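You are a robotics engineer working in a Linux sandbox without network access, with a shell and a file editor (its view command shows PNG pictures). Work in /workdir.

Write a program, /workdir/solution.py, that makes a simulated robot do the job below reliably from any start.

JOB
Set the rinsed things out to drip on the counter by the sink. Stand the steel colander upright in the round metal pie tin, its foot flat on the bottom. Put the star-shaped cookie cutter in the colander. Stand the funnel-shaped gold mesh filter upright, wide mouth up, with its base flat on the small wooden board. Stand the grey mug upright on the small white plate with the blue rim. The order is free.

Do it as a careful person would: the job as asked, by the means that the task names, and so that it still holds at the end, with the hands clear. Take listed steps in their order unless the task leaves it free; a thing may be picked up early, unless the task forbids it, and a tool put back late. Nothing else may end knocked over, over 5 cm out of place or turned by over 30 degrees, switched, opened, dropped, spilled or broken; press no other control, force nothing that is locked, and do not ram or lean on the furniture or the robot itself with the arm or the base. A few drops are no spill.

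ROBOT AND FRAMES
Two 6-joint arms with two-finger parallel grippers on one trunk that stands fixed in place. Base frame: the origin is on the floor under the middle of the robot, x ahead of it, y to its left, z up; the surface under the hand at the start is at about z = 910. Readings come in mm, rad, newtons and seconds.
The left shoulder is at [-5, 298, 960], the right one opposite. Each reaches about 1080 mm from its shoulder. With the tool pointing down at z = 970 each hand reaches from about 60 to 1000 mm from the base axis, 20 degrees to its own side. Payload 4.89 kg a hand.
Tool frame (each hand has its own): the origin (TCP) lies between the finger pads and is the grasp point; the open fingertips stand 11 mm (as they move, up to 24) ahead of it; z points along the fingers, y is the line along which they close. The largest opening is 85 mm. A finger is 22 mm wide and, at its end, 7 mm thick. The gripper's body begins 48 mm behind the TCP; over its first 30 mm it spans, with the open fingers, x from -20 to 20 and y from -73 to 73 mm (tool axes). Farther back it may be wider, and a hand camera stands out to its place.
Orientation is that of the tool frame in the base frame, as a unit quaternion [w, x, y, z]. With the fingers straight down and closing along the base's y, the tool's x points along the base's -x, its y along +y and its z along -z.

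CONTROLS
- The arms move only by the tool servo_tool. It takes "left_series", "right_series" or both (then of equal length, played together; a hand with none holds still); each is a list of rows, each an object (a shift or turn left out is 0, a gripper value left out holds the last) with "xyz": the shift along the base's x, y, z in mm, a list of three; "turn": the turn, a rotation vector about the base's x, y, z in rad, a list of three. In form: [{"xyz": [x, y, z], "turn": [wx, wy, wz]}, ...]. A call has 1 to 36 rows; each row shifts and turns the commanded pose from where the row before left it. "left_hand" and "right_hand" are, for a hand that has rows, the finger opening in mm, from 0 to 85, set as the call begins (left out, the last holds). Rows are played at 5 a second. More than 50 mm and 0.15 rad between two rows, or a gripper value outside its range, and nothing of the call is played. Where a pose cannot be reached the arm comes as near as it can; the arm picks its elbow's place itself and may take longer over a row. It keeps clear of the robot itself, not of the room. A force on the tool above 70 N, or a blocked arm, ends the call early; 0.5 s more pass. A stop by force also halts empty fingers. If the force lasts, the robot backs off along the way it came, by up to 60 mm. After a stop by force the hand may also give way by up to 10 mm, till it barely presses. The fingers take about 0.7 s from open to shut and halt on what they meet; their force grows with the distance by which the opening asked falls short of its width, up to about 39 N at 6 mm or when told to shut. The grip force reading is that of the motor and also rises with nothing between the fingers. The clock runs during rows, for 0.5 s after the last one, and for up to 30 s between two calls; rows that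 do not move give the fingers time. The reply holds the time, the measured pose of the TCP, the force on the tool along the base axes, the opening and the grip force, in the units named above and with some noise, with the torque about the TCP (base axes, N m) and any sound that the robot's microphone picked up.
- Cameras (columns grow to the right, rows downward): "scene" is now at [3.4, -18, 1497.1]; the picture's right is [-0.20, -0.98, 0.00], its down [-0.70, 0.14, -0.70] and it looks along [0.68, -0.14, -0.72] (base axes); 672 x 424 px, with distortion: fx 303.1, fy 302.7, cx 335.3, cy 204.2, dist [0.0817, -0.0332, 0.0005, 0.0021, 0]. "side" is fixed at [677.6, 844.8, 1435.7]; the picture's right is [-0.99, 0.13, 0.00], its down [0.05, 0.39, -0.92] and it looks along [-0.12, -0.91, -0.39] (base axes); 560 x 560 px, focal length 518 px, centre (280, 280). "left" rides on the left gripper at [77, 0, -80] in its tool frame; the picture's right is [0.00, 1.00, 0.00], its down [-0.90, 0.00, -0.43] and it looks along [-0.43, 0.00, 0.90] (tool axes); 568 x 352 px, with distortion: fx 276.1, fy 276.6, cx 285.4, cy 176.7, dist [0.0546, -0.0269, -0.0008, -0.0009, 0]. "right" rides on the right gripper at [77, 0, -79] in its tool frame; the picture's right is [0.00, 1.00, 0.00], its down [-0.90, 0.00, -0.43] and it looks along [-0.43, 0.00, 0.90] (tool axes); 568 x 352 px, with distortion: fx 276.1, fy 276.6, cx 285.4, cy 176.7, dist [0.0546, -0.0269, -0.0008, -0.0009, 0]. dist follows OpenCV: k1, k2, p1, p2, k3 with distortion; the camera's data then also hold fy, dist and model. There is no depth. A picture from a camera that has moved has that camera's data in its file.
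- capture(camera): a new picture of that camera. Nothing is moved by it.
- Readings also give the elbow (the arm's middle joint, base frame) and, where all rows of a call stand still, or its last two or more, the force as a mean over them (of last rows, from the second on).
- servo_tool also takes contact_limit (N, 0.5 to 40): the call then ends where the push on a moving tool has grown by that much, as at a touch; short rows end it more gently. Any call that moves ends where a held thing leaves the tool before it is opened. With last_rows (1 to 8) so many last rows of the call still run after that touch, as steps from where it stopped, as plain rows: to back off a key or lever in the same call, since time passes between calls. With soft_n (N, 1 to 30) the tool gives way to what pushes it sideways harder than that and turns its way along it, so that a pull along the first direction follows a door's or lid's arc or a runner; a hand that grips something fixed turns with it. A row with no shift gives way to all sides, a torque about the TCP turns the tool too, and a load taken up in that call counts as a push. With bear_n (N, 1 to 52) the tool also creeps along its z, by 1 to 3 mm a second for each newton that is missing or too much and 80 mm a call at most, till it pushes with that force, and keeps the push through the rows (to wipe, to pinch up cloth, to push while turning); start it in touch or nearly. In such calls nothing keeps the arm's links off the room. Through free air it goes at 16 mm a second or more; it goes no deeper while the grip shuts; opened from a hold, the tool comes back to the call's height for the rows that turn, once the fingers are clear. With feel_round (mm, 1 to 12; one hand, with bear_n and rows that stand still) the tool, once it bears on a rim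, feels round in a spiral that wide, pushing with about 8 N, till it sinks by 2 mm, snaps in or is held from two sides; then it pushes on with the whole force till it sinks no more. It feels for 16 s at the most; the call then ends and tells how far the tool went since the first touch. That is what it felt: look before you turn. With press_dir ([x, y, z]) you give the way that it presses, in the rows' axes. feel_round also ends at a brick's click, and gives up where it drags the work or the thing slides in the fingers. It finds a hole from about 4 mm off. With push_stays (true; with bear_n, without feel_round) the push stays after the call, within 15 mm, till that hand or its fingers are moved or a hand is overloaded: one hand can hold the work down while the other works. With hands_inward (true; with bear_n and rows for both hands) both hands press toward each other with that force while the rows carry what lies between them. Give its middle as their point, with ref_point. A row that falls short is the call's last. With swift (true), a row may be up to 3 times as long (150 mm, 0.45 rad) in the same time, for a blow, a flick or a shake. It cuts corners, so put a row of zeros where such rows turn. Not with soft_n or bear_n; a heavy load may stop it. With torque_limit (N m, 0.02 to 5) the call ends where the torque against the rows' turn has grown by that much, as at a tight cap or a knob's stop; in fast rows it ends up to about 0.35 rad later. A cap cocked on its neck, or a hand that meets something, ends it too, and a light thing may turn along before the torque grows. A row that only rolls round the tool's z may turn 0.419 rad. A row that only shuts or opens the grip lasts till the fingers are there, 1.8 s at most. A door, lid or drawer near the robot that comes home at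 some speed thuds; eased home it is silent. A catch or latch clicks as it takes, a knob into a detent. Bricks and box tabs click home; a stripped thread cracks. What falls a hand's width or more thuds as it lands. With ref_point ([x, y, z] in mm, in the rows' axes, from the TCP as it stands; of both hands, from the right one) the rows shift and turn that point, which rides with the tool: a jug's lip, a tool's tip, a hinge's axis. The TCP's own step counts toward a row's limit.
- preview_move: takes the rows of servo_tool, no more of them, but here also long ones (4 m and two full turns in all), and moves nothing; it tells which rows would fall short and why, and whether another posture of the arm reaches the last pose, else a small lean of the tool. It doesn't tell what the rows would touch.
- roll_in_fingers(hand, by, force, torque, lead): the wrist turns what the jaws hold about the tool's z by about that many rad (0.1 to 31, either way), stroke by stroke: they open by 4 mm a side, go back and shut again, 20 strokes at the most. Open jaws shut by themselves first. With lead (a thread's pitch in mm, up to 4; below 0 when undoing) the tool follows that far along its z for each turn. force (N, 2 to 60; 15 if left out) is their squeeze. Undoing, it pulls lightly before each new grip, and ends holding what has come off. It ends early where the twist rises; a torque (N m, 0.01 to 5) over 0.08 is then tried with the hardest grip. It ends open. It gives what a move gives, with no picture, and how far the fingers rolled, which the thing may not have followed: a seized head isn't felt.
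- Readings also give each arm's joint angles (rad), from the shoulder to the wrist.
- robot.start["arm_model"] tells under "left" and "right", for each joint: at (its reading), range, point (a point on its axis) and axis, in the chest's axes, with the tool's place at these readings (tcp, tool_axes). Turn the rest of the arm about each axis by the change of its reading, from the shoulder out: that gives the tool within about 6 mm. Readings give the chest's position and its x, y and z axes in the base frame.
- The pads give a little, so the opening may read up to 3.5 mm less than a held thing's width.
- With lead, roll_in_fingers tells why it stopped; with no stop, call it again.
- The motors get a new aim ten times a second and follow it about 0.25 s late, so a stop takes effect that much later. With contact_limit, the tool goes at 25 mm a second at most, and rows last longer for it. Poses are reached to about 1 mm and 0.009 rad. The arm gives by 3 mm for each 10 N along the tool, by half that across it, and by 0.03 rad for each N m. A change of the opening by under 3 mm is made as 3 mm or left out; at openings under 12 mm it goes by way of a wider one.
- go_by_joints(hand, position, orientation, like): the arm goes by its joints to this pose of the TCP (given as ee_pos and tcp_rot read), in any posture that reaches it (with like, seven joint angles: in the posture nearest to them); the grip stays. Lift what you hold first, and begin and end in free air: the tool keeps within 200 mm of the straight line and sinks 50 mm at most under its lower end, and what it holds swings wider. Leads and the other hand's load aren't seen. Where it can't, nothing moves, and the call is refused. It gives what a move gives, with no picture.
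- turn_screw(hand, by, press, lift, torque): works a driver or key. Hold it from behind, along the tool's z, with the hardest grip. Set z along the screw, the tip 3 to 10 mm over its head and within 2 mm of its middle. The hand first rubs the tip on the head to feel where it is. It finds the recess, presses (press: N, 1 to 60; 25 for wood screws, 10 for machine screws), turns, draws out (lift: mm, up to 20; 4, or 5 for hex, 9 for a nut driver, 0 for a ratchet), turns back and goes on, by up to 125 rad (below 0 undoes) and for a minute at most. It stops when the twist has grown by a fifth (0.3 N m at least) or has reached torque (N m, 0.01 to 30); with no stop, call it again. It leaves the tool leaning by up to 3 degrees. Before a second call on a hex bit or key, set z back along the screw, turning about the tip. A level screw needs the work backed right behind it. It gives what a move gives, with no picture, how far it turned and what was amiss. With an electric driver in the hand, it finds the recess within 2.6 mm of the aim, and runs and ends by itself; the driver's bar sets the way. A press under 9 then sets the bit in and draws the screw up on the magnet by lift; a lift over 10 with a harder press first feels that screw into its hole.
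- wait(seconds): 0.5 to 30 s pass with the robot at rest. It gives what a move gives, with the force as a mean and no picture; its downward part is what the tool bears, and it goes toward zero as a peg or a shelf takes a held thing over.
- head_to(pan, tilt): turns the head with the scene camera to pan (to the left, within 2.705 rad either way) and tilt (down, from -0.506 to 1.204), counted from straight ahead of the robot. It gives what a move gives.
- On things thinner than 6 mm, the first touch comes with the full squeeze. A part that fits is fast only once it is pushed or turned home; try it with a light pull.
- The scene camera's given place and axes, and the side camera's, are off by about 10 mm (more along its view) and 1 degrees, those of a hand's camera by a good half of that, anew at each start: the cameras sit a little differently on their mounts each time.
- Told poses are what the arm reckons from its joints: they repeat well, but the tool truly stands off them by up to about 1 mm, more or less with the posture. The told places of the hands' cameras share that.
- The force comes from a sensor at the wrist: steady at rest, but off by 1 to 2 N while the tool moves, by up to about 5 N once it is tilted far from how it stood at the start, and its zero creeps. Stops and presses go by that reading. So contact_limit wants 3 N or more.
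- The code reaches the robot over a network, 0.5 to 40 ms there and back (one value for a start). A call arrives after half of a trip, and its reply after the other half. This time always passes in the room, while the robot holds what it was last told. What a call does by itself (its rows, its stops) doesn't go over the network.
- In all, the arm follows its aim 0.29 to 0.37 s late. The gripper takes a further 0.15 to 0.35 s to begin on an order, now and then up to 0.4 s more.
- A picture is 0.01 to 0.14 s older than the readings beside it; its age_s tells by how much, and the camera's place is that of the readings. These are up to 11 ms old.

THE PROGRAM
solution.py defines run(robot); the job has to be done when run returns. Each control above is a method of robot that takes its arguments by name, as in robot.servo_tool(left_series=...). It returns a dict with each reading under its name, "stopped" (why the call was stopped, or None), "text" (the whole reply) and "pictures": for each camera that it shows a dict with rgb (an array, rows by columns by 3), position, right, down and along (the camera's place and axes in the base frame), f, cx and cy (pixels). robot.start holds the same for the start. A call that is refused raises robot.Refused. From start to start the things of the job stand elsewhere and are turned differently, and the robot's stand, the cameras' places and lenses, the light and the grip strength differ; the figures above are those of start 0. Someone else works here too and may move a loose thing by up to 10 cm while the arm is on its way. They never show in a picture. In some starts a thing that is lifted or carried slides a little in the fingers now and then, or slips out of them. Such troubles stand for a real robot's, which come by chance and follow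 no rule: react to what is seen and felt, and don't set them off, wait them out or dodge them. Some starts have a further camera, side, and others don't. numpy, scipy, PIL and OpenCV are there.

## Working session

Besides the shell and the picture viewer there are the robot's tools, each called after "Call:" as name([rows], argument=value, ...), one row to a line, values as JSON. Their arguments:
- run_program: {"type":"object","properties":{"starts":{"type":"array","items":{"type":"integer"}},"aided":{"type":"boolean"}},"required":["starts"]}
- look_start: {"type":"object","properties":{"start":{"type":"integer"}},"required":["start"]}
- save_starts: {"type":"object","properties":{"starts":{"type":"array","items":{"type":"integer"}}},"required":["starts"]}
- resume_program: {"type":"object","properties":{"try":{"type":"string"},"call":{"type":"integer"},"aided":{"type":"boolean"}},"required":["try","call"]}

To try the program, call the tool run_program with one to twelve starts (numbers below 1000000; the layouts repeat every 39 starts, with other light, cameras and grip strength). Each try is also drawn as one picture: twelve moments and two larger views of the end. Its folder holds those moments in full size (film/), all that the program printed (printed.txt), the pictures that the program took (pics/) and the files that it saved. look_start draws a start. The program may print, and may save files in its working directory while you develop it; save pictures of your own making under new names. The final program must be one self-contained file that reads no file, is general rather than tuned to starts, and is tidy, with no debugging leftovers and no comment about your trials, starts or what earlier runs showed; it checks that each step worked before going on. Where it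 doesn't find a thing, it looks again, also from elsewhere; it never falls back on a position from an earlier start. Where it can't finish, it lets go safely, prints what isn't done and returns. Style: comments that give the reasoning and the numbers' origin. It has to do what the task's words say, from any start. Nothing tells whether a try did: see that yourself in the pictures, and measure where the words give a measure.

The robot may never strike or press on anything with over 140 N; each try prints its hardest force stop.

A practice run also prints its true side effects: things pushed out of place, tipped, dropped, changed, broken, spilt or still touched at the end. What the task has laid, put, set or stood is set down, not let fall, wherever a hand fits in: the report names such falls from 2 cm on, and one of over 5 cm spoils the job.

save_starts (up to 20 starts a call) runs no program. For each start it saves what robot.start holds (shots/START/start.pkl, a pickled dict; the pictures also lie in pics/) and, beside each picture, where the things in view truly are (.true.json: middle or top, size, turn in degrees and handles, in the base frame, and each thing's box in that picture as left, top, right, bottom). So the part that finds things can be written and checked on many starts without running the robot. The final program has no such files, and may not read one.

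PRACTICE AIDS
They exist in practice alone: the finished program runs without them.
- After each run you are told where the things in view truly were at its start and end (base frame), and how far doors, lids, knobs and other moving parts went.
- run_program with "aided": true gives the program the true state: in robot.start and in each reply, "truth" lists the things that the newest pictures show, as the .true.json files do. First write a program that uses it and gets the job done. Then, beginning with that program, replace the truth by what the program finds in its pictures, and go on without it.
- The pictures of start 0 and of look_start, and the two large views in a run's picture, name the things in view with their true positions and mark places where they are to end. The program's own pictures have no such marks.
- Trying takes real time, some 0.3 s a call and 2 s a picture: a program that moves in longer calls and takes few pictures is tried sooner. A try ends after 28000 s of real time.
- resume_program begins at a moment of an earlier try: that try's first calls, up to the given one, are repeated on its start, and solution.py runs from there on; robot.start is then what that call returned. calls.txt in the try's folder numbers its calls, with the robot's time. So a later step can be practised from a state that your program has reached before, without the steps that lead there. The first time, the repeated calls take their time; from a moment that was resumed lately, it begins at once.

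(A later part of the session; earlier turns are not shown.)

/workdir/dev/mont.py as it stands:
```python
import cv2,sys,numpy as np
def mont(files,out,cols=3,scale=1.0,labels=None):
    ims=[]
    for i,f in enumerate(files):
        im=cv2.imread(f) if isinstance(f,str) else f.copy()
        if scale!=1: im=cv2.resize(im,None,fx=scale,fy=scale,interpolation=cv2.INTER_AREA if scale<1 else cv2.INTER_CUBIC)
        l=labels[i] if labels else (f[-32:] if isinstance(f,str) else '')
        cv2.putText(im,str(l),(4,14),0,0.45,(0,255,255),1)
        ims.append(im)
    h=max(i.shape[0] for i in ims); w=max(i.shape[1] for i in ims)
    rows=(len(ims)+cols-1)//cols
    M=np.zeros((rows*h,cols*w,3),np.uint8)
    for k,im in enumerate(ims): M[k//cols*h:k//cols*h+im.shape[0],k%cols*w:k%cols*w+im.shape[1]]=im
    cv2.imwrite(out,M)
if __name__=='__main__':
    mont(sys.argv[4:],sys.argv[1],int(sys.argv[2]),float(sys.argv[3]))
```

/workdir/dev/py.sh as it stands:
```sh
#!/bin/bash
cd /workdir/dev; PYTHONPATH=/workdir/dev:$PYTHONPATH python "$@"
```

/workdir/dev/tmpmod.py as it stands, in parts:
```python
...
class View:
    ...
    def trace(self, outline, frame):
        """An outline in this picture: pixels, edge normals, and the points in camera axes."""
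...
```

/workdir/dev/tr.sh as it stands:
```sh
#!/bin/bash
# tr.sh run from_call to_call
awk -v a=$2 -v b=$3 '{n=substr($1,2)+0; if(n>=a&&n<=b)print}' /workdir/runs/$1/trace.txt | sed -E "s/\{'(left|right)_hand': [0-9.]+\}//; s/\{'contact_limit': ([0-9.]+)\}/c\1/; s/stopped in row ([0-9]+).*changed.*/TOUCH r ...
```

Call:
run_program(starts=[24,25,26,27,29,30,31,32,33,34,35,42], aided=true)

```text
start 24: the program ran to its end; ended at 219 s after 130 calls; force stops 0; side effects: none; picture: runs/013_start24/film.png
truly, at the start (base frame, mm): mesh filter cone middle [721.0, -136.0, 945.0], turned 89.0 degrees; small board middle [761.0, -353.0, 916.0], turned 112.0 degrees; colander middle [477.0, -16.0, 972.0], turned -89.0 degrees; pie tin middle [418.0, -463.0, 927.0], turned -72.0 degrees; star cookie cutter middle [613.0, -541.0, 920.0], turned 60.0 degrees; grey mug middle [836.0, 289.0, 969.0], turned 81.0 degrees; side plate middle [731.0, 29.0, 918.0], turned -6.0 degrees; glass cabinet right door middle [624.0, -421.0, 1677.0], turned to 0.0 degrees (shut 0.0, open 105.0)
truly, at the end (base frame, mm): mesh filter cone middle [763.0, -351.0, 957.0], turned 85.0 degrees; small board middle [761.0, -353.0, 916.0], turned 112.0 degrees; colander middle [418.0, -463.0, 976.0], turned -88.0 degrees; pie tin middle [418.0, -463.0, 927.0], turned -72.0 degrees; star cookie cutter middle [422.0, -460.0, 946.0], turned 64.0 degrees; grey mug middle [732.0, 47.0, 965.0], turned 81.0 degrees; side plate middle [731.0, 29.0, 918.0], turned -6.0 degrees; dishwasher dial middle [322.0, -385.0, 762.0], turned to -0.0 degrees (shut 0.0, open 210.0)
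truly, parts that move: glass cabinet right door turns from 0 (shut) to 105 (open) degrees: 0 at the start, 0 to 0 on the way, 0 at the end; dishwasher dial turns from 0 (shut) to 210 (open) degrees: -0 at the start, -0 to -0 on the way, -0 at the end; faucet spout turns from 0 (shut) to 95 (open) degrees: 0 at the start, 0 to 0 on the way, 0 at the end; cold tap turns from 0 (shut) to 80 (open) degrees: 0 at the start, 0 to 0 on the way, 0 at the end; hot tap turns from 0 (shut) to 80 (open) degrees: 0 at the start, 0 to 0 on the way, 0 at the end; sink light switch turns from -18 (shut) to 18 (open) degrees: -18 at the start, -18 to -18 on the way, -18 at the end; disposal switch turns from -18 (shut) to 18 (open) degrees: -18 at the start, -18 to -18 on the way, -18 at the end; dishwasher start button slides from 0 (shut) to 2 (open) mm: -0 at the start, -0 to -0 on the way, -0 at the end

start 25: the program ran to its end; ended at 271 s after 151 calls; force stops 0; side effects: none; picture: runs/013_start25/film.png
truly, at the start (base frame, mm): mesh filter cone middle [723.0, -129.0, 945.0], turned 94.0 degrees; small board middle [778.0, -514.0, 916.0], turned 74.0 degrees; colander middle [456.0, 9.0, 972.0], turned -116.0 degrees; pie tin middle [407.0, -381.0, 927.0], turned 174.0 degrees; star cookie cutter middle [596.0, -514.0, 920.0], turned -8.0 degrees; grey mug middle [846.0, 273.0, 969.0], turned 166.0 degrees; side plate middle [828.0, 45.0, 918.0], turned 84.0 degrees
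truly, at the end (base frame, mm): mesh filter cone middle [781.0, -515.0, 957.0], turned 97.0 degrees; small board middle [778.0, -514.0, 916.0], turned 74.0 degrees; colander middle [407.0, -379.0, 976.0], turned -113.0 degrees; pie tin middle [407.0, -381.0, 927.0], turned 174.0 degrees; star cookie cutter middle [408.0, -377.0, 946.0], turned 57.0 degrees; grey mug middle [813.0, 54.0, 965.0], turned 146.0 degrees; side plate middle [828.0, 45.0, 918.0], turned 84.0 degrees; dishwasher dial middle [322.0, -385.0, 762.0], turned to -0.0 degrees (shut 0.0, open 210.0)
truly, parts that move: dishwasher dial turns from 0 (shut) to 210 (open) degrees: -0 at the start, -0 to -0 on the way, -0 at the end; faucet spout turns from 0 (shut) to 95 (open) degrees: 0 at the start, 0 to 0 on the way, 0 at the end; cold tap turns from 0 (shut) to 80 (open) degrees: 0 at the start, 0 to 0 on the way, 0 at the end; hot tap turns from 0 (shut) to 80 (open) degrees: 0 at the start, 0 to 0 on the way, 0 at the end; sink light switch turns from -18 (shut) to 18 (open) degrees: -18 at the start, -18 to -18 on the way, -18 at the end; disposal switch turns from -18 (shut) to 18 (open) degrees: -18 at the start, -18 to -18 on the way, -18 at the end; dishwasher start button slides from 0 (shut) to 2 (open) mm: -0 at the start, -0 to -0 on the way, -0 at the end; microwave door turns from 0 (shut) to 100 (open) degrees: 0 at the start, 0 to 0 on the way, 0 at the end
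the colander is not seen where it should be; looking again
the filter is not seen where it should be; looking again

start 26: the program ran to its end; ended at 239 s after 139 calls; force stops 0; side effects: none; picture: runs/013_start26/film.png
truly, at the start (base frame, mm): mesh filter cone middle [727.0, -236.0, 945.0], turned 16.0 degrees; small board middle [769.0, -486.0, 916.0], turned -126.0 degrees; colander middle [446.0, -2.0, 972.0], turned -91.0 degrees; pie tin middle [410.0, -429.0, 927.0], turned -93.0 degrees; star cookie cutter middle [591.0, -430.0, 920.0], turned 175.0 degrees; grey mug middle [840.0, 240.0, 969.0], turned -78.0 degrees; side plate middle [750.0, 10.0, 918.0], turned 134.0 degrees
truly, at the end (base frame, mm): mesh filter cone middle [769.0, -485.0, 957.0], turned 20.0 degrees; small board middle [769.0, -486.0, 916.0], turned -126.0 degrees; colander middle [411.0, -431.0, 976.0], turned -102.0 degrees; pie tin middle [410.0, -429.0, 927.0], turned -93.0 degrees; star cookie cutter middle [415.0, -431.0, 946.0], turned -147.0 degrees; grey mug middle [745.0, -8.0, 965.0], turned -111.0 degrees; side plate middle [750.0, 10.0, 918.0], turned 134.0 degrees; dishwasher dial middle [322.0, -435.0, 762.0], turned to -0.0 degrees (shut 0.0, open 210.0)
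truly, parts that move: dishwasher dial turns from 0 (shut) to 210 (open) degrees: -0 at the start, -0 to -0 on the way, -0 at the end; faucet spout turns from 0 (shut) to 95 (open) degrees: 0 at the start, 0 to 0 on the way, 0 at the end; cold tap turns from 0 (shut) to 80 (open) degrees: 0 at the start, 0 to 0 on the way, 0 at the end; hot tap turns from 0 (shut) to 80 (open) degrees: 0 at the start, 0 to 0 on the way, 0 at the end; sink light switch turns from -18 (shut) to 18 (open) degrees: -18 at the start, -18 to -18 on the way, -18 at the end; disposal switch turns from -18 (shut) to 18 (open) degrees: -18 at the start, -18 to -18 on the way, -18 at the end; dishwasher start button slides from 0 (shut) to 2 (open) mm: -0 at the start, -0 to -0 on the way, -0 at the end; microwave door turns from 0 (shut) to 100 (open) degrees: 0 at the start, 0 to 0 on the way, 0 at the end

start 27: the program ran to its end; ended at 213 s after 132 calls; force stops 0; side effects: none; picture: runs/013_start27/film.png
truly, at the start (base frame, mm): mesh filter cone middle [889.0, -364.0, 945.0], turned -76.0 degrees; small board middle [750.0, -420.0, 916.0], turned 0.0 degrees; colander middle [558.0, -76.0, 972.0], turned 105.0 degrees; pie tin middle [444.0, -588.0, 927.0], turned 87.0 degrees; star cookie cutter middle [788.0, -590.0, 920.0], turned 81.0 degrees; grey mug middle [894.0, 171.0, 969.0], turned 110.0 degrees; side plate middle [868.0, -73.0, 918.0], turned -7.0 degrees
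truly, at the end (base frame, mm): mesh filter cone middle [748.0, -420.0, 957.0], turned -74.0 degrees; small board middle [750.0, -420.0, 916.0], turned 0.0 degrees; colander middle [445.0, -590.0, 976.0], turned 107.0 degrees; pie tin middle [444.0, -588.0, 927.0], turned 87.0 degrees; star cookie cutter middle [446.0, -587.0, 946.0], turned 83.0 degrees; grey mug middle [862.0, -56.0, 965.0], turned 112.0 degrees; side plate middle [868.0, -73.0, 918.0], turned -7.0 degrees; dishwasher dial middle [372.0, -435.0, 762.0], turned to -0.0 degrees (shut 0.0, open 210.0)
truly, parts that move: dishwasher dial turns from 0 (shut) to 210 (open) degrees: -0 at the start, -0 to -0 on the way, -0 at the end; faucet spout turns from 0 (shut) to 95 (open) degrees: 0 at the start, 0 to 0 on the way, 0 at the end; cold tap turns from 0 (shut) to 80 (open) degrees: 0 at the start, 0 to 0 on the way, 0 at the end; sink light switch turns from -18 (shut) to 18 (open) degrees: -18 at the start, -18 to -18 on the way, -18 at the end; disposal switch turns from -18 (shut) to 18 (open) degrees: -18 at the start, -18 to -18 on the way, -18 at the end; dishwasher start button slides from 0 (shut) to 2 (open) mm: -0 at the start, -0 to -0 on the way, -0 at the end; microwave door turns from 0 (shut) to 100 (open) degrees: 0 at the start, 0 to 0 on the way, 0 at the end; microwave turntable turns from 0 (shut) to 90 (open) degrees: 0 at the start, 0 to 0 on the way, 0 at the end

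start 29: the program ran to its end; ended at 211 s after 128 calls; force stops 0; side effects: none; picture: runs/013_start29/film.png
truly, at the start (base frame, mm): mesh filter cone middle [828.0, -273.0, 945.0], turned 19.0 degrees; small board middle [833.0, -614.0, 916.0], turned 43.0 degrees; colander middle [594.0, -79.0, 972.0], turned -86.0 degrees; pie tin middle [564.0, -448.0, 927.0], turned 99.0 degrees; star cookie cutter middle [574.0, -634.0, 920.0], turned -8.0 degrees; grey mug middle [944.0, 122.0, 969.0], turned 110.0 degrees; side plate middle [839.0, -68.0, 918.0], turned 9.0 degrees
truly, at the end (base frame, mm): mesh filter cone middle [834.0, -615.0, 957.0], turned 19.0 degrees; small board middle [833.0, -614.0, 916.0], turned 43.0 degrees; colander middle [564.0, -450.0, 976.0], turned -82.0 degrees; pie tin middle [564.0, -448.0, 927.0], turned 99.0 degrees; star cookie cutter middle [569.0, -451.0, 946.0], turned -4.0 degrees; grey mug middle [832.0, -52.0, 965.0], turned 108.0 degrees; side plate middle [839.0, -68.0, 918.0], turned 8.0 degrees; dishwasher dial middle [422.0, -485.0, 762.0], turned to -0.0 degrees (shut 0.0, open 210.0); dishwasher start button middle [431.0, -100.0, 775.0], slid to -0.0 (shut 0.0, open 2.0)
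truly, parts that move: dishwasher dial turns from 0 (shut) to 210 (open) degrees: -0 at the start, -0 to -0 on the way, -0 at the end; dishwasher start button slides from 0 (shut) to 2 (open) mm: -0 at the start, -0 to -0 on the way, -0 at the end; faucet spout turns from 0 (shut) to 95 (open) degrees: 0 at the start, 0 to 0 on the way, 0 at the end; cold tap turns from 0 (shut) to 80 (open) degrees: 0 at the start, 0 to 0 on the way, 0 at the end; hot tap turns from 0 (shut) to 80 (open) degrees: 0 at the start, 0 to 0 on the way, 0 at the end; sink light switch turns from -18 (shut) to 18 (open) degrees: -18 at the start, -18 to -18 on the way, -18 at the end; disposal switch turns from -18 (shut) to 18 (open) degrees: -18 at the start, -18 to -18 on the way, -18 at the end; microwave door turns from 0 (shut) to 100 (open) degrees: 0 at the start, 0 to 0 on the way, 0 at the end

start 30: the program ran to its end; ended at 232 s after 138 calls; force stops 0; side effects: none; picture: runs/013_start30/film.png
truly, at the start (base frame, mm): mesh filter cone middle [750.0, -170.0, 945.0], turned -90.0 degrees; small board middle [750.0, -370.0, 916.0], turned 0.0 degrees; colander middle [500.0, -63.0, 972.0], turned 77.0 degrees; pie tin middle [516.0, -463.0, 927.0], turned -52.0 degrees; star cookie cutter middle [863.0, -538.0, 920.0], turned -133.0 degrees; grey mug middle [897.0, 285.0, 969.0], turned 140.0 degrees; side plate middle [825.0, 1.0, 918.0], turned 82.0 degrees
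truly, at the end (base frame, mm): mesh filter cone middle [751.0, -370.0, 957.0], turned -88.0 degrees; small board middle [750.0, -370.0, 916.0], turned 0.0 degrees; colander middle [516.0, -465.0, 976.0], turned 80.0 degrees; pie tin middle [516.0, -463.0, 927.0], turned -52.0 degrees; star cookie cutter middle [515.0, -469.0, 946.0], turned -133.0 degrees; grey mug middle [819.0, 10.0, 965.0], turned 137.0 degrees; side plate middle [825.0, 1.0, 918.0], turned 82.0 degrees; dishwasher dial middle [372.0, -385.0, 762.0], turned to -0.0 degrees (shut 0.0, open 210.0)
truly, parts that move: dishwasher dial turns from 0 (shut) to 210 (open) degrees: -0 at the start, -0 to -0 on the way, -0 at the end; faucet spout turns from 0 (shut) to 95 (open) degrees: 0 at the start, 0 to 0 on the way, 0 at the end; cold tap turns from 0 (shut) to 80 (open) degrees: 0 at the start, 0 to 0 on the way, 0 at the end; hot tap turns from 0 (shut) to 80 (open) degrees: 0 at the start, 0 to 0 on the way, 0 at the end; sink light switch turns from -18 (shut) to 18 (open) degrees: -18 at the start, -18 to -18 on the way, -18 at the end; disposal switch turns from -18 (shut) to 18 (open) degrees: -18 at the start, -18 to -18 on the way, -18 at the end; dishwasher start button slides from 0 (shut) to 2 (open) mm: -0 at the start, -0 to -0 on the way, -0 at the end; microwave door turns from 0 (shut) to 100 (open) degrees: 0 at the start, 0 to 0 on the way, 0 at the end

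start 31: the program ran to its end; ended at 201 s after 126 calls; force stops 0; side effects: none; picture: runs/013_start31/film.png
truly, at the start (base frame, mm): mesh filter cone middle [786.0, -186.0, 945.0], turned 28.0 degrees; small board middle [824.0, -419.0, 916.0], turned 163.0 degrees; colander middle [493.0, -35.0, 972.0], turned 122.0 degrees; pie tin middle [452.0, -389.0, 927.0], turned -6.0 degrees; star cookie cutter middle [671.0, -440.0, 920.0], turned -43.0 degrees; grey mug middle [894.0, 216.0, 969.0], turned 110.0 degrees; side plate middle [846.0, 16.0, 918.0], turned -165.0 degrees
truly, at the end (base frame, mm): mesh filter cone middle [822.0, -417.0, 957.0], turned 20.0 degrees; small board middle [824.0, -419.0, 916.0], turned 163.0 degrees; colander middle [452.0, -388.0, 976.0], turned 124.0 degrees; pie tin middle [452.0, -389.0, 927.0], turned -6.0 degrees; star cookie cutter middle [454.0, -389.0, 946.0], turned -25.0 degrees; grey mug middle [840.0, 32.0, 965.0], turned 107.0 degrees; side plate middle [846.0, 16.0, 918.0], turned -165.0 degrees; dishwasher dial middle [372.0, -385.0, 762.0], turned to -0.0 degrees (shut 0.0, open 210.0)
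truly, parts that move: dishwasher dial turns from 0 (shut) to 210 (open) degrees: -0 at the start, -0 to -0 on the way, -0 at the end; faucet spout turns from 0 (shut) to 95 (open) degrees: 0 at the start, 0 to 0 on the way, 0 at the end; cold tap turns from 0 (shut) to 80 (open) degrees: 0 at the start, 0 to 0 on the way, 0 at the end; hot tap turns from 0 (shut) to 80 (open) degrees: 0 at the start, 0 to 0 on the way, 0 at the end; sink light switch turns from -18 (shut) to 18 (open) degrees: -18 at the start, -18 to -18 on the way, -18 at the end; disposal switch turns from -18 (shut) to 18 (open) degrees: -18 at the start, -18 to -18 on the way, -18 at the end; dishwasher start button slides from 0 (shut) to 2 (open) mm: -0 at the start, -0 to -0 on the way, -0 at the end; microwave door turns from 0 (shut) to 100 (open) degrees: 0 at the start, 0 to 0 on the way, 0 at the end

start 32: the program ran to its end; ended at 215 s after 131 calls; force stops 0; side effects: none; picture: runs/013_start32/film.png
truly, at the start (base frame, mm): mesh filter cone middle [661.0, -214.0, 945.0], turned 21.0 degrees; small board middle [669.0, -447.0, 916.0], turned 0.0 degrees; colander middle [399.0, 9.0, 972.0], turned 167.0 degrees; pie tin middle [427.0, -340.0, 927.0], turned 88.0 degrees; star cookie cutter middle [511.0, -547.0, 920.0], turned -101.0 degrees; grey mug middle [794.0, 222.0, 969.0], turned 110.0 degrees; side plate middle [745.0, -45.0, 918.0], turned 93.0 degrees; glass cabinet right door middle [574.0, -421.0, 1677.0], turned to 0.0 degrees (shut 0.0, open 105.0)
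truly, at the end (base frame, mm): mesh filter cone middle [672.0, -447.0, 957.0], turned 71.0 degrees; small board middle [669.0, -447.0, 916.0], turned 0.0 degrees; colander middle [428.0, -340.0, 976.0], turned 170.0 degrees; pie tin middle [427.0, -340.0, 927.0], turned 88.0 degrees; star cookie cutter middle [432.0, -343.0, 946.0], turned -54.0 degrees; grey mug middle [744.0, -30.0, 965.0], turned 100.0 degrees; side plate middle [745.0, -45.0, 918.0], turned 93.0 degrees; dishwasher dial middle [272.0, -385.0, 762.0], turned to -0.0 degrees (shut 0.0, open 210.0); microwave door middle [463.0, -754.0, 1051.0], turned to 0.0 degrees (shut 0.0, open 100.0)
truly, parts that move: glass cabinet right door turns from 0 (shut) to 105 (open) degrees: 0 at the start, 0 to 0 on the way, 0 at the end; dishwasher dial turns from 0 (shut) to 210 (open) degrees: -0 at the start, -0 to -0 on the way, -0 at the end; microwave door turns from 0 (shut) to 100 (open) degrees: 0 at the start, 0 to 0 on the way, 0 at the end; faucet spout turns from 0 (shut) to 95 (open) degrees: 0 at the start, 0 to 0 on the way, 0 at the end; cold tap turns from 0 (shut) to 80 (open) degrees: 0 at the start, 0 to 0 on the way, 0 at the end; hot tap turns from 0 (shut) to 80 (open) degrees: 0 at the start, 0 to 0 on the way, 0 at the end; sink light switch turns from -18 (shut) to 18 (open) degrees: -18 at the start, -18 to -18 on the way, -18 at the end; disposal switch turns from -18 (shut) to 18 (open) degrees: -18 at the start, -18 to -18 on the way, -18 at the end

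start 33: the program ran to its end; ended at 203 s after 126 calls; force stops 0; side effects: none; picture: runs/013_start33/film.png
truly, at the start (base frame, mm): mesh filter cone middle [703.0, -271.0, 945.0], turned -73.0 degrees; small board middle [788.0, -474.0, 916.0], turned -69.0 degrees; colander middle [429.0, -75.0, 972.0], turned 73.0 degrees; pie tin middle [440.0, -397.0, 927.0], turned 1.0 degrees; star cookie cutter middle [556.0, -597.0, 920.0], turned -52.0 degrees; grey mug middle [852.0, 196.0, 969.0], turned -107.0 degrees; side plate middle [767.0, -8.0, 918.0], turned 163.0 degrees
truly, at the end (base frame, mm): mesh filter cone middle [787.0, -475.0, 957.0], turned -126.0 degrees; small board middle [788.0, -474.0, 916.0], turned -69.0 degrees; colander middle [440.0, -400.0, 976.0], turned 75.0 degrees; pie tin middle [440.0, -397.0, 927.0], turned 1.0 degrees; star cookie cutter middle [442.0, -402.0, 946.0], turned -50.0 degrees; grey mug middle [761.0, -25.0, 965.0], turned -113.0 degrees; side plate middle [767.0, -8.0, 918.0], turned 163.0 degrees; dishwasher dial middle [322.0, -435.0, 762.0], turned to -0.0 degrees (shut 0.0, open 210.0)
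truly, parts that move: dishwasher dial turns from 0 (shut) to 210 (open) degrees: -0 at the start, -0 to -0 on the way, -0 at the end; faucet spout turns from 0 (shut) to 95 (open) degrees: 0 at the start, 0 to 0 on the way, 0 at the end; cold tap turns from 0 (shut) to 80 (open) degrees: 0 at the start, 0 to 0 on the way, 0 at the end; hot tap turns from 0 (shut) to 80 (open) degrees: 0 at the start, 0 to 0 on the way, 0 at the end; sink light switch turns from -18 (shut) to 18 (open) degrees: -18 at the start, -18 to -18 on the way, -18 at the end; disposal switch turns from -18 (shut) to 18 (open) degrees: -18 at the start, -18 to -18 on the way, -18 at the end; dishwasher start button slides from 0 (shut) to 2 (open) mm: -0 at the start, -0 to -0 on the way, -0 at the end; microwave door turns from 0 (shut) to 100 (open) degrees: 0 at the start, 0 to 0 on the way, 0 at the end

start 34: the program ran to its end; ended at 225 s after 132 calls; force stops 0; side effects: none; picture: runs/013_start34/film.png
truly, at the start (base frame, mm): mesh filter cone middle [692.0, -160.0, 945.0], turned 167.0 degrees; small board middle [709.0, -355.0, 916.0], turned -121.0 degrees; colander middle [417.0, -45.0, 972.0], turned -10.0 degrees; pie tin middle [351.0, -331.0, 927.0], turned 88.0 degrees; star cookie cutter middle [634.0, -541.0, 920.0], turned 98.0 degrees; grey mug middle [794.0, 234.0, 969.0], turned 110.0 degrees; side plate middle [680.0, 10.0, 918.0], turned -90.0 degrees
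truly, at the end (base frame, mm): mesh filter cone middle [710.0, -352.0, 957.0], turned 162.0 degrees; small board middle [709.0, -355.0, 916.0], turned -121.0 degrees; colander middle [352.0, -333.0, 976.0], turned -11.0 degrees; pie tin middle [351.0, -331.0, 927.0], turned 88.0 degrees; star cookie cutter middle [350.0, -330.0, 946.0], turned 109.0 degrees; grey mug middle [673.0, 26.0, 965.0], turned 111.0 degrees; side plate middle [680.0, 10.0, 918.0], turned -90.0 degrees; dishwasher dial middle [272.0, -385.0, 762.0], turned to -0.0 degrees (shut 0.0, open 210.0); microwave door middle [463.0, -754.0, 1051.0], turned to 0.0 degrees (shut 0.0, open 100.0)
truly, parts that move: dishwasher dial turns from 0 (shut) to 210 (open) degrees: -0 at the start, -0 to -0 on the way, -0 at the end; microwave door turns from 0 (shut) to 100 (open) degrees: 0 at the start, 0 to 0 on the way, 0 at the end; faucet spout turns from 0 (shut) to 95 (open) degrees: 0 at the start, 0 to 0 on the way, 0 at the end; cold tap turns from 0 (shut) to 80 (open) degrees: 0 at the start, 0 to 0 on the way, 0 at the end; hot tap turns from 0 (shut) to 80 (open) degrees: 0 at the start, 0 to 0 on the way, 0 at the end; sink light switch turns from -18 (shut) to 18 (open) degrees: -18 at the start, -18 to -18 on the way, -18 at the end; disposal switch turns from -18 (shut) to 18 (open) degrees: -18 at the start, -18 to -18 on the way, -18 at the end; dishwasher start button slides from 0 (shut) to 2 (open) mm: -0 at the start, -0 to -0 on the way, -0 at the end
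the right arm would come too near the furniture; looking again

start 35: the program ran to its end; ended at 232 s after 138 calls; force stops 0; side effects: none; picture: runs/013_start35/film.png
truly, at the start (base frame, mm): mesh filter cone middle [696.0, -235.0, 945.0], turned 5.0 degrees; small board middle [751.0, -465.0, 916.0], turned 161.0 degrees; colander middle [454.0, -12.0, 972.0], turned -167.0 degrees; pie tin middle [411.0, -346.0, 927.0], turned 7.0 degrees; star cookie cutter middle [585.0, -400.0, 920.0], turned 125.0 degrees; grey mug middle [834.0, 232.0, 969.0], turned -106.0 degrees; side plate middle [824.0, -40.0, 918.0], turned -91.0 degrees
truly, at the end (base frame, mm): mesh filter cone middle [752.0, -466.0, 957.0], turned 8.0 degrees; small board middle [751.0, -465.0, 916.0], turned 161.0 degrees; colander middle [411.0, -348.0, 976.0], turned -170.0 degrees; pie tin middle [411.0, -346.0, 927.0], turned 7.0 degrees; star cookie cutter middle [407.0, -345.0, 946.0], turned 117.0 degrees; grey mug middle [817.0, -57.0, 965.0], turned -108.0 degrees; side plate middle [824.0, -40.0, 918.0], turned -91.0 degrees; dishwasher dial middle [322.0, -385.0, 762.0], turned to 0.0 degrees (shut 0.0, open 210.0)
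truly, parts that move: dishwasher dial turns from 0 (shut) to 210 (open) degrees: 0 at the start, 0 to 0 on the way, 0 at the end; faucet spout turns from 0 (shut) to 95 (open) degrees: 0 at the start, 0 to 0 on the way, 0 at the end; cold tap turns from 0 (shut) to 80 (open) degrees: 0 at the start, 0 to 0 on the way, 0 at the end; hot tap turns from 0 (shut) to 80 (open) degrees: 0 at the start, 0 to 0 on the way, 0 at the end; sink light switch turns from -18 (shut) to 18 (open) degrees: -18 at the start, -18 to -18 on the way, -18 at the end; disposal switch turns from -18 (shut) to 18 (open) degrees: -18 at the start, -18 to -18 on the way, -18 at the end; dishwasher start button slides from 0 (shut) to 2 (open) mm: -0 at the start, -0 to -0 on the way, -0 at the end; microwave door turns from 0 (shut) to 100 (open) degrees: 0 at the start, 0 to 0 on the way, 0 at the end
the cutter is not seen where it should be; looking again

start 42: the simulator could not run this start; take another
```

```bash
cd /workdir; cat > dev/low.sh <<'E'
#!/bin/bash
# low.sh 'NNN_*' : notes with low scores
for d in /workdir/runs/$1; do awk -v d=$(basename $d) '($3=="confirm"&&$(NF>0)!=""){s=($4=="pie")?$6:$5; if(s<0.95)print d,$0} ($3=="load"){if($5<1.25&&$4!="cutter")print d,$0} ($3=="find"){s=($4=="pie")?$6:$5; if(s<1.12)print d,$0}' $d/trace.txt; done | sed -E 's/, / /g; s/ lean 0.0//; s/ tilt 0//; s/ at \[[^]]*\]//' | cut -c1-130
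E
chmod +x dev/low.sh; dev/low.sh '013_*'; dev/py.sh t_slide.py '013_*' | cut -c1-150 | awk 'NR%2==1' | head -30; cat dev/show.py
```

```text
013_start24 #65 p28 confirm pie tin 0.90 yaw -0 err [0.5 -0.5 -0.0] true yaw -72
013_start24 #69 p29 confirm pie tin 0.83 yaw -0 err [1.2 -1.9 -0.0] true yaw -72
013_start24 #124 p51 confirm pie tin 0.00 yaw -0 err [1.2 -1.9 -0.0] true yaw -72
013_start25 #56 p22 confirm colander 0.69 yaw 64 err [0.6 -0.1 0.7] true yaw -116
013_start25 #66 p26 confirm colander 0.75 yaw 64 err [0.6 -0.4 0.7] true yaw -116
013_start25 #78 p32 confirm pie tin 0.00 yaw 0 err [0.6 0.4 0.3] true yaw 174
013_start25 #82 p33 confirm pie tin 0.00 yaw 0 err [0.6 0.4 0.3] true yaw 174
013_start25 #88 p35 confirm filter -0.00 yaw 0 err [-61.3 63.6 -0.4] true yaw 95
013_start25 #142 p55 confirm colander 0.81 yaw 67 err [0.3 -1.0 0.9] true yaw -113
013_start25 #144 p56 confirm pie tin 0.00 yaw 0 err [0.6 0.4 0.3] true yaw 174
013_start26 #132 p53 confirm pie tin 0.00 yaw 0 err [2.0 -1.0 0.3] true yaw -93
013_start27 #53 p22 confirm colander 0.94 yaw 106 err [0.3 -1.0 0.6] true yaw 105
013_start27 #92 p38 confirm board 0.84 yaw -0 err [-0.6 -2.4 0.3] true yaw 0
013_start27 #124 p49 confirm colander 0.91 yaw 108 err [-0.5 -0.4 1.1] true yaw 107
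013_start27 #126 p50 confirm pie tin 0.00 yaw -0 err [0.3 -1.3 1.0] true yaw 87
013_start29 #122 p50 confirm pie tin 0.00 yaw -0 err [0.3 -2.4 0.5] true yaw 99
013_start30 #61 p23 confirm colander 0.91 yaw 74 err [0.7 0.3 0.9] true yaw 77
013_start30 #132 p52 confirm pie tin 0.00 yaw 0 err [-0.9 -1.2 0.6] true yaw -52
013_start31 #119 p48 confirm pie tin 0.00 yaw -0 err [1.0 -1.3 0.2] true yaw -6
013_start32 #123 p48 confirm pie tin 0.00 yaw 0 err [0.3 -0.9 -1.1] true yaw 88
013_start33 #47 p20 confirm colander 0.90 yaw 74 err [0.1 0.4 0.9] true yaw 73
013_start33 #88 p36 confirm board 0.86 yaw 111 err [1.2 -1.0 0.0] true yaw -69
013_start33 #119 p47 confirm pie tin 0.00 yaw 0 err [-0.3 -0.3 -0.1] true yaw 1
013_start34 #20 p8 confirm cutter 0.00 yaw 17 err [51.7 -85.5 0.2] true yaw 94
013_start34 #91 p37 confirm board 0.90 yaw 59 err [-1.3 0.6 0.4] true yaw -121
013_start34 #124 p49 confirm pie tin 0.00 yaw -0 err [1.3 -1.3 0.1] true yaw 88
013_start35 #23 p9 confirm cutter 0.00 yaw 30 err [78.0 54.5 0.2] true yaw 122
013_start35 #62 p25 confirm colander 0.81 yaw 12 err [-0.1 1.1 0.1] true yaw -167
013_start35 #131 p52 confirm pie tin 0.00 yaw -0 err [0.6 0.0 0.2] true yaw 7
from common import *
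from mont import mont
def tpose(t):
    T=true_pose(t); return T
def views(d):
    S,L=load_rec(d); N=pickle.load(open(f'/workdir/runs/{d}/notes.pkl','rb')); mounts={h:M.Unknown(T,M.ON_MOUNT) for h,T in N[-1][7].items()}
    return S,L,N,mounts
def view(p,mounts):
    v=M.View(p,mounts[p['cam']],p['tool'],p['width']); v.rgb=p['rgb']; return v
if __name__=='__main__':
    d=sys.argv[1]; S,L,N,mounts=views(d); ims=[]; sc=float(sys.argv[3]) if len(sys.argv)>3 else 1; over=(sys.argv[4] if len(sys.argv)>4 else 'te')
    for k in eval(sys.argv[2]):
        p=S[k]; v=view(p,mounts); g=np.clip((p['rgb']/np.percentile(p['rgb'],98))**0.7*235,0,255).astype(np.uint8)
        im=cv2.resize(g,None,fx=sc,fy=sc,interpolation=cv2.INTER_CUBIC)
        if 't' in over:
            for n,t in p['truth'].items(): draw(im,v,M.OUTLINES[n],tpose(t),sc,(0,255,0))
        if 'e' in over:
            for kind,n,score,T,shot,*_ in N:
                if shot==k and T is not None: draw(im,v,M.OUTLINES[n],T,sc,(255,0,0))
        cv2.putText(im,str(k),(4,16),0,.6,(255,255,0),2); ims.append(im[...,::-1].copy())
    mont(ims,'/workdir/dev/m1.png',2 if sc>1 or len(ims)<5 else 3,1)
```

```bash
cd /workdir; dev/tr.sh 013_start25 52 92 150; dev/py.sh show.py 013_start25 "[22,26,31,32]" 1 e
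```

```text
#52 t103.7 r n4 -> [453.6 -10.0 1075.2] F[-0.5 0.0 -1.0] w44.1 
#53 t108.2 r n19 -> [478.7 -116.6 1077.4] F[-0.2 0.0 -0.4] w44.1 
#54 p21 confirm colander 1.45 at [456.0 8.8 910.5] yaw 64 err [-0.0 -0.2 1.0] true yaw -116
#55 t111.8 r n11 c4.0 -> [475.5 -98.7 1015.9] F[-0.1 -0.3 0.1] w43.5 
#56 p22 confirm colander 0.69 at [456.6 8.9 910.2] yaw 64 err [0.6 -0.1 0.7] true yaw -116
#57 t112.7 r n1 -> [475.5 -98.7 1016.0] F[0.0 -0.3 0.1] w43.5 
#58 t116.2 r n11 c8.0 -> [479.2 -118.2 1078.9] F[-0.1 0.3 -0.5] w44.1 
#60 p23 find colander 1.58 at [456.2 9.2 910.2] yaw 0 err [0.2 0.2 0.7] true yaw -116
#60 p23 handle colander 0.22 at [456.2 9.2 910.2] yaw 64 err [0.2 0.2 0.7] true yaw -116
#60 p23 handle colander 0.22 at [456.2 9.2 910.2] yaw 64 err [0.2 0.2 0.7] true yaw -116
#62 p24 find pie tin 1.71 at [407.6 -380.6 910.3] yaw 0 err [0.6 0.4 0.3] true yaw 174
#63 t125.4 r n9 -> [478.5 -117.8 1077.5] F[-0.3 0.2 -0.6] w44.1 
#64 p25 confirm colander 1.48 at [456.1 8.8 910.6] yaw 64 err [0.1 -0.2 1.1] true yaw -116
#65 t128.9 r n11 c4.0 -> [475.2 -99.0 1013.9] F[0.4 -0.2 -0.4] w44.1 
#66 p26 confirm colander 0.75 at [456.6 8.6 910.2] yaw 64 err [0.6 -0.4 0.7] true yaw -116
#67 t131.1 r n1 -> [475.1 -98.9 1013.4] F[-0.8 0.4 -0.1] w6.0 
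#68 p27 load colander 3.11 at [450.7 7.2 911.8] yaw 68 lean 1.2 err [0.6 -1.1 0.2] true yaw -112 tilt 1
#69 t133.1 r n6 -> [475.2 -96.9 1045.2] F[-0.1 0.1 -4.4] w6.0 
#70 p28 load colander 3.68 at [449.7 7.4 942.1] yaw 68 lean 0.4 err [-0.0 -1.9 0.6] true yaw -112
#71 t135.1 r n6 -> [466.5 -173.9 1061.9] F[0.2 0.2 -4.0] w6.0 
#72 p29 load colander 3.91 at [441.8 -69.8 958.3] yaw 68 lean 0.1 err [0.7 -0.9 0.8] true yaw -112
#73 t137.1 r n6 -> [457.2 -251.5 1076.7] F[-0.2 -0.4 -4.0] w6.0 
#74 p30 load colander 3.75 at [431.9 -148.4 972.6] yaw 68 lean 0.7 err [0.4 -1.9 1.1] true yaw -112
#75 t139.4 r n8 -> [444.1 -367.9 1076.5] F[0.4 0.3 -4.2] w6.0 
#76 p31 load colander 3.96 at [419.5 -264.2 973.3] yaw 68 lean 0.1 err [0.3 -1.1 0.8] true yaw -112
#77 t141.7 r n8 -> [433.4 -484.3 1077.1] F[-0.2 0.3 -4.2] w6.0 
#78 p32 load colander 3.72 at [408.9 -380.4 973.8] yaw 67 lean 0.2 err [0.1 -1.3 1.3] true yaw -113
#78 p32 confirm pie tin 0.00 at [407.6 -380.6 910.3] yaw 0 err [0.6 0.4 0.3] true yaw 174
#79 t143.1 r n3 c4.0 -> [431.2 -485.4 1076.8] F[0.0 0.2 -4.2] w6.0 
#80 t145.7 r n8 c4.0 -> [432.2 -484.4 1034.2] F[-0.2 0.1 -3.1] w6.0 
#81 t149.2 r n21 c4.0 -> [431.8 -484.6 1018.4] F[-0.2 0.1 -2.7] w6.0 TOUCH r15
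#82 p33 load colander 3.55 at [407.0 -380.5 915.0] yaw 67 lean 0.1 err [0.2 -1.4 0.5] true yaw -113
#82 p33 touch colander 0.06 at [407.0 -380.5 915.0] yaw 67 lean 0.1 err [0.2 -1.4 0.5] true yaw -113
#82 p33 confirm pie tin 0.00 at [407.6 -380.6 910.3] yaw 0 err [0.6 0.4 0.3] true yaw 174
#83 t150.8 r n1 -> [431.8 -484.7 1018.4] F[-0.2 0.0 -0.9] w44.1 
#84 t154.3 r n11 c8.0 -> [435.0 -502.2 1082.1] F[-0.3 0.5 -0.6] w44.1 
#85 p34 confirm colander 1.42 at [406.3 -379.2 914.5] yaw 67 err [-0.7 -0.2 1.0] true yaw -113
#86 t160.8 r n23 -> [578.3 -107.9 1138.9] F[-0.3 -0.4 -0.6] w30.0 
#87 t162.7 r n6 -> [652.2 -103.0 1020.3] F[-1.0 -0.6 -0.1] w30.0 
#88 p35 confirm filter -0.00 at [724.7 -128.4 910.1] yaw 0 err [-61.3 63.6 -0.4] true yaw 95
#89 t163.6 r n1 -> [652.1 -102.9 1020.3] F[-0.8 -0.9 -0.4] w30.0 
#90 t166.5 r n9 c8.0 -> [624.5 -104.1 1063.4] F[0.1 -0.2 -0.8] w30.0 
#92 p36 find filter 1.60 at [786.3 -190.7 909.8] yaw 0 err [0.3 1.3 -0.7] true yaw 95
```

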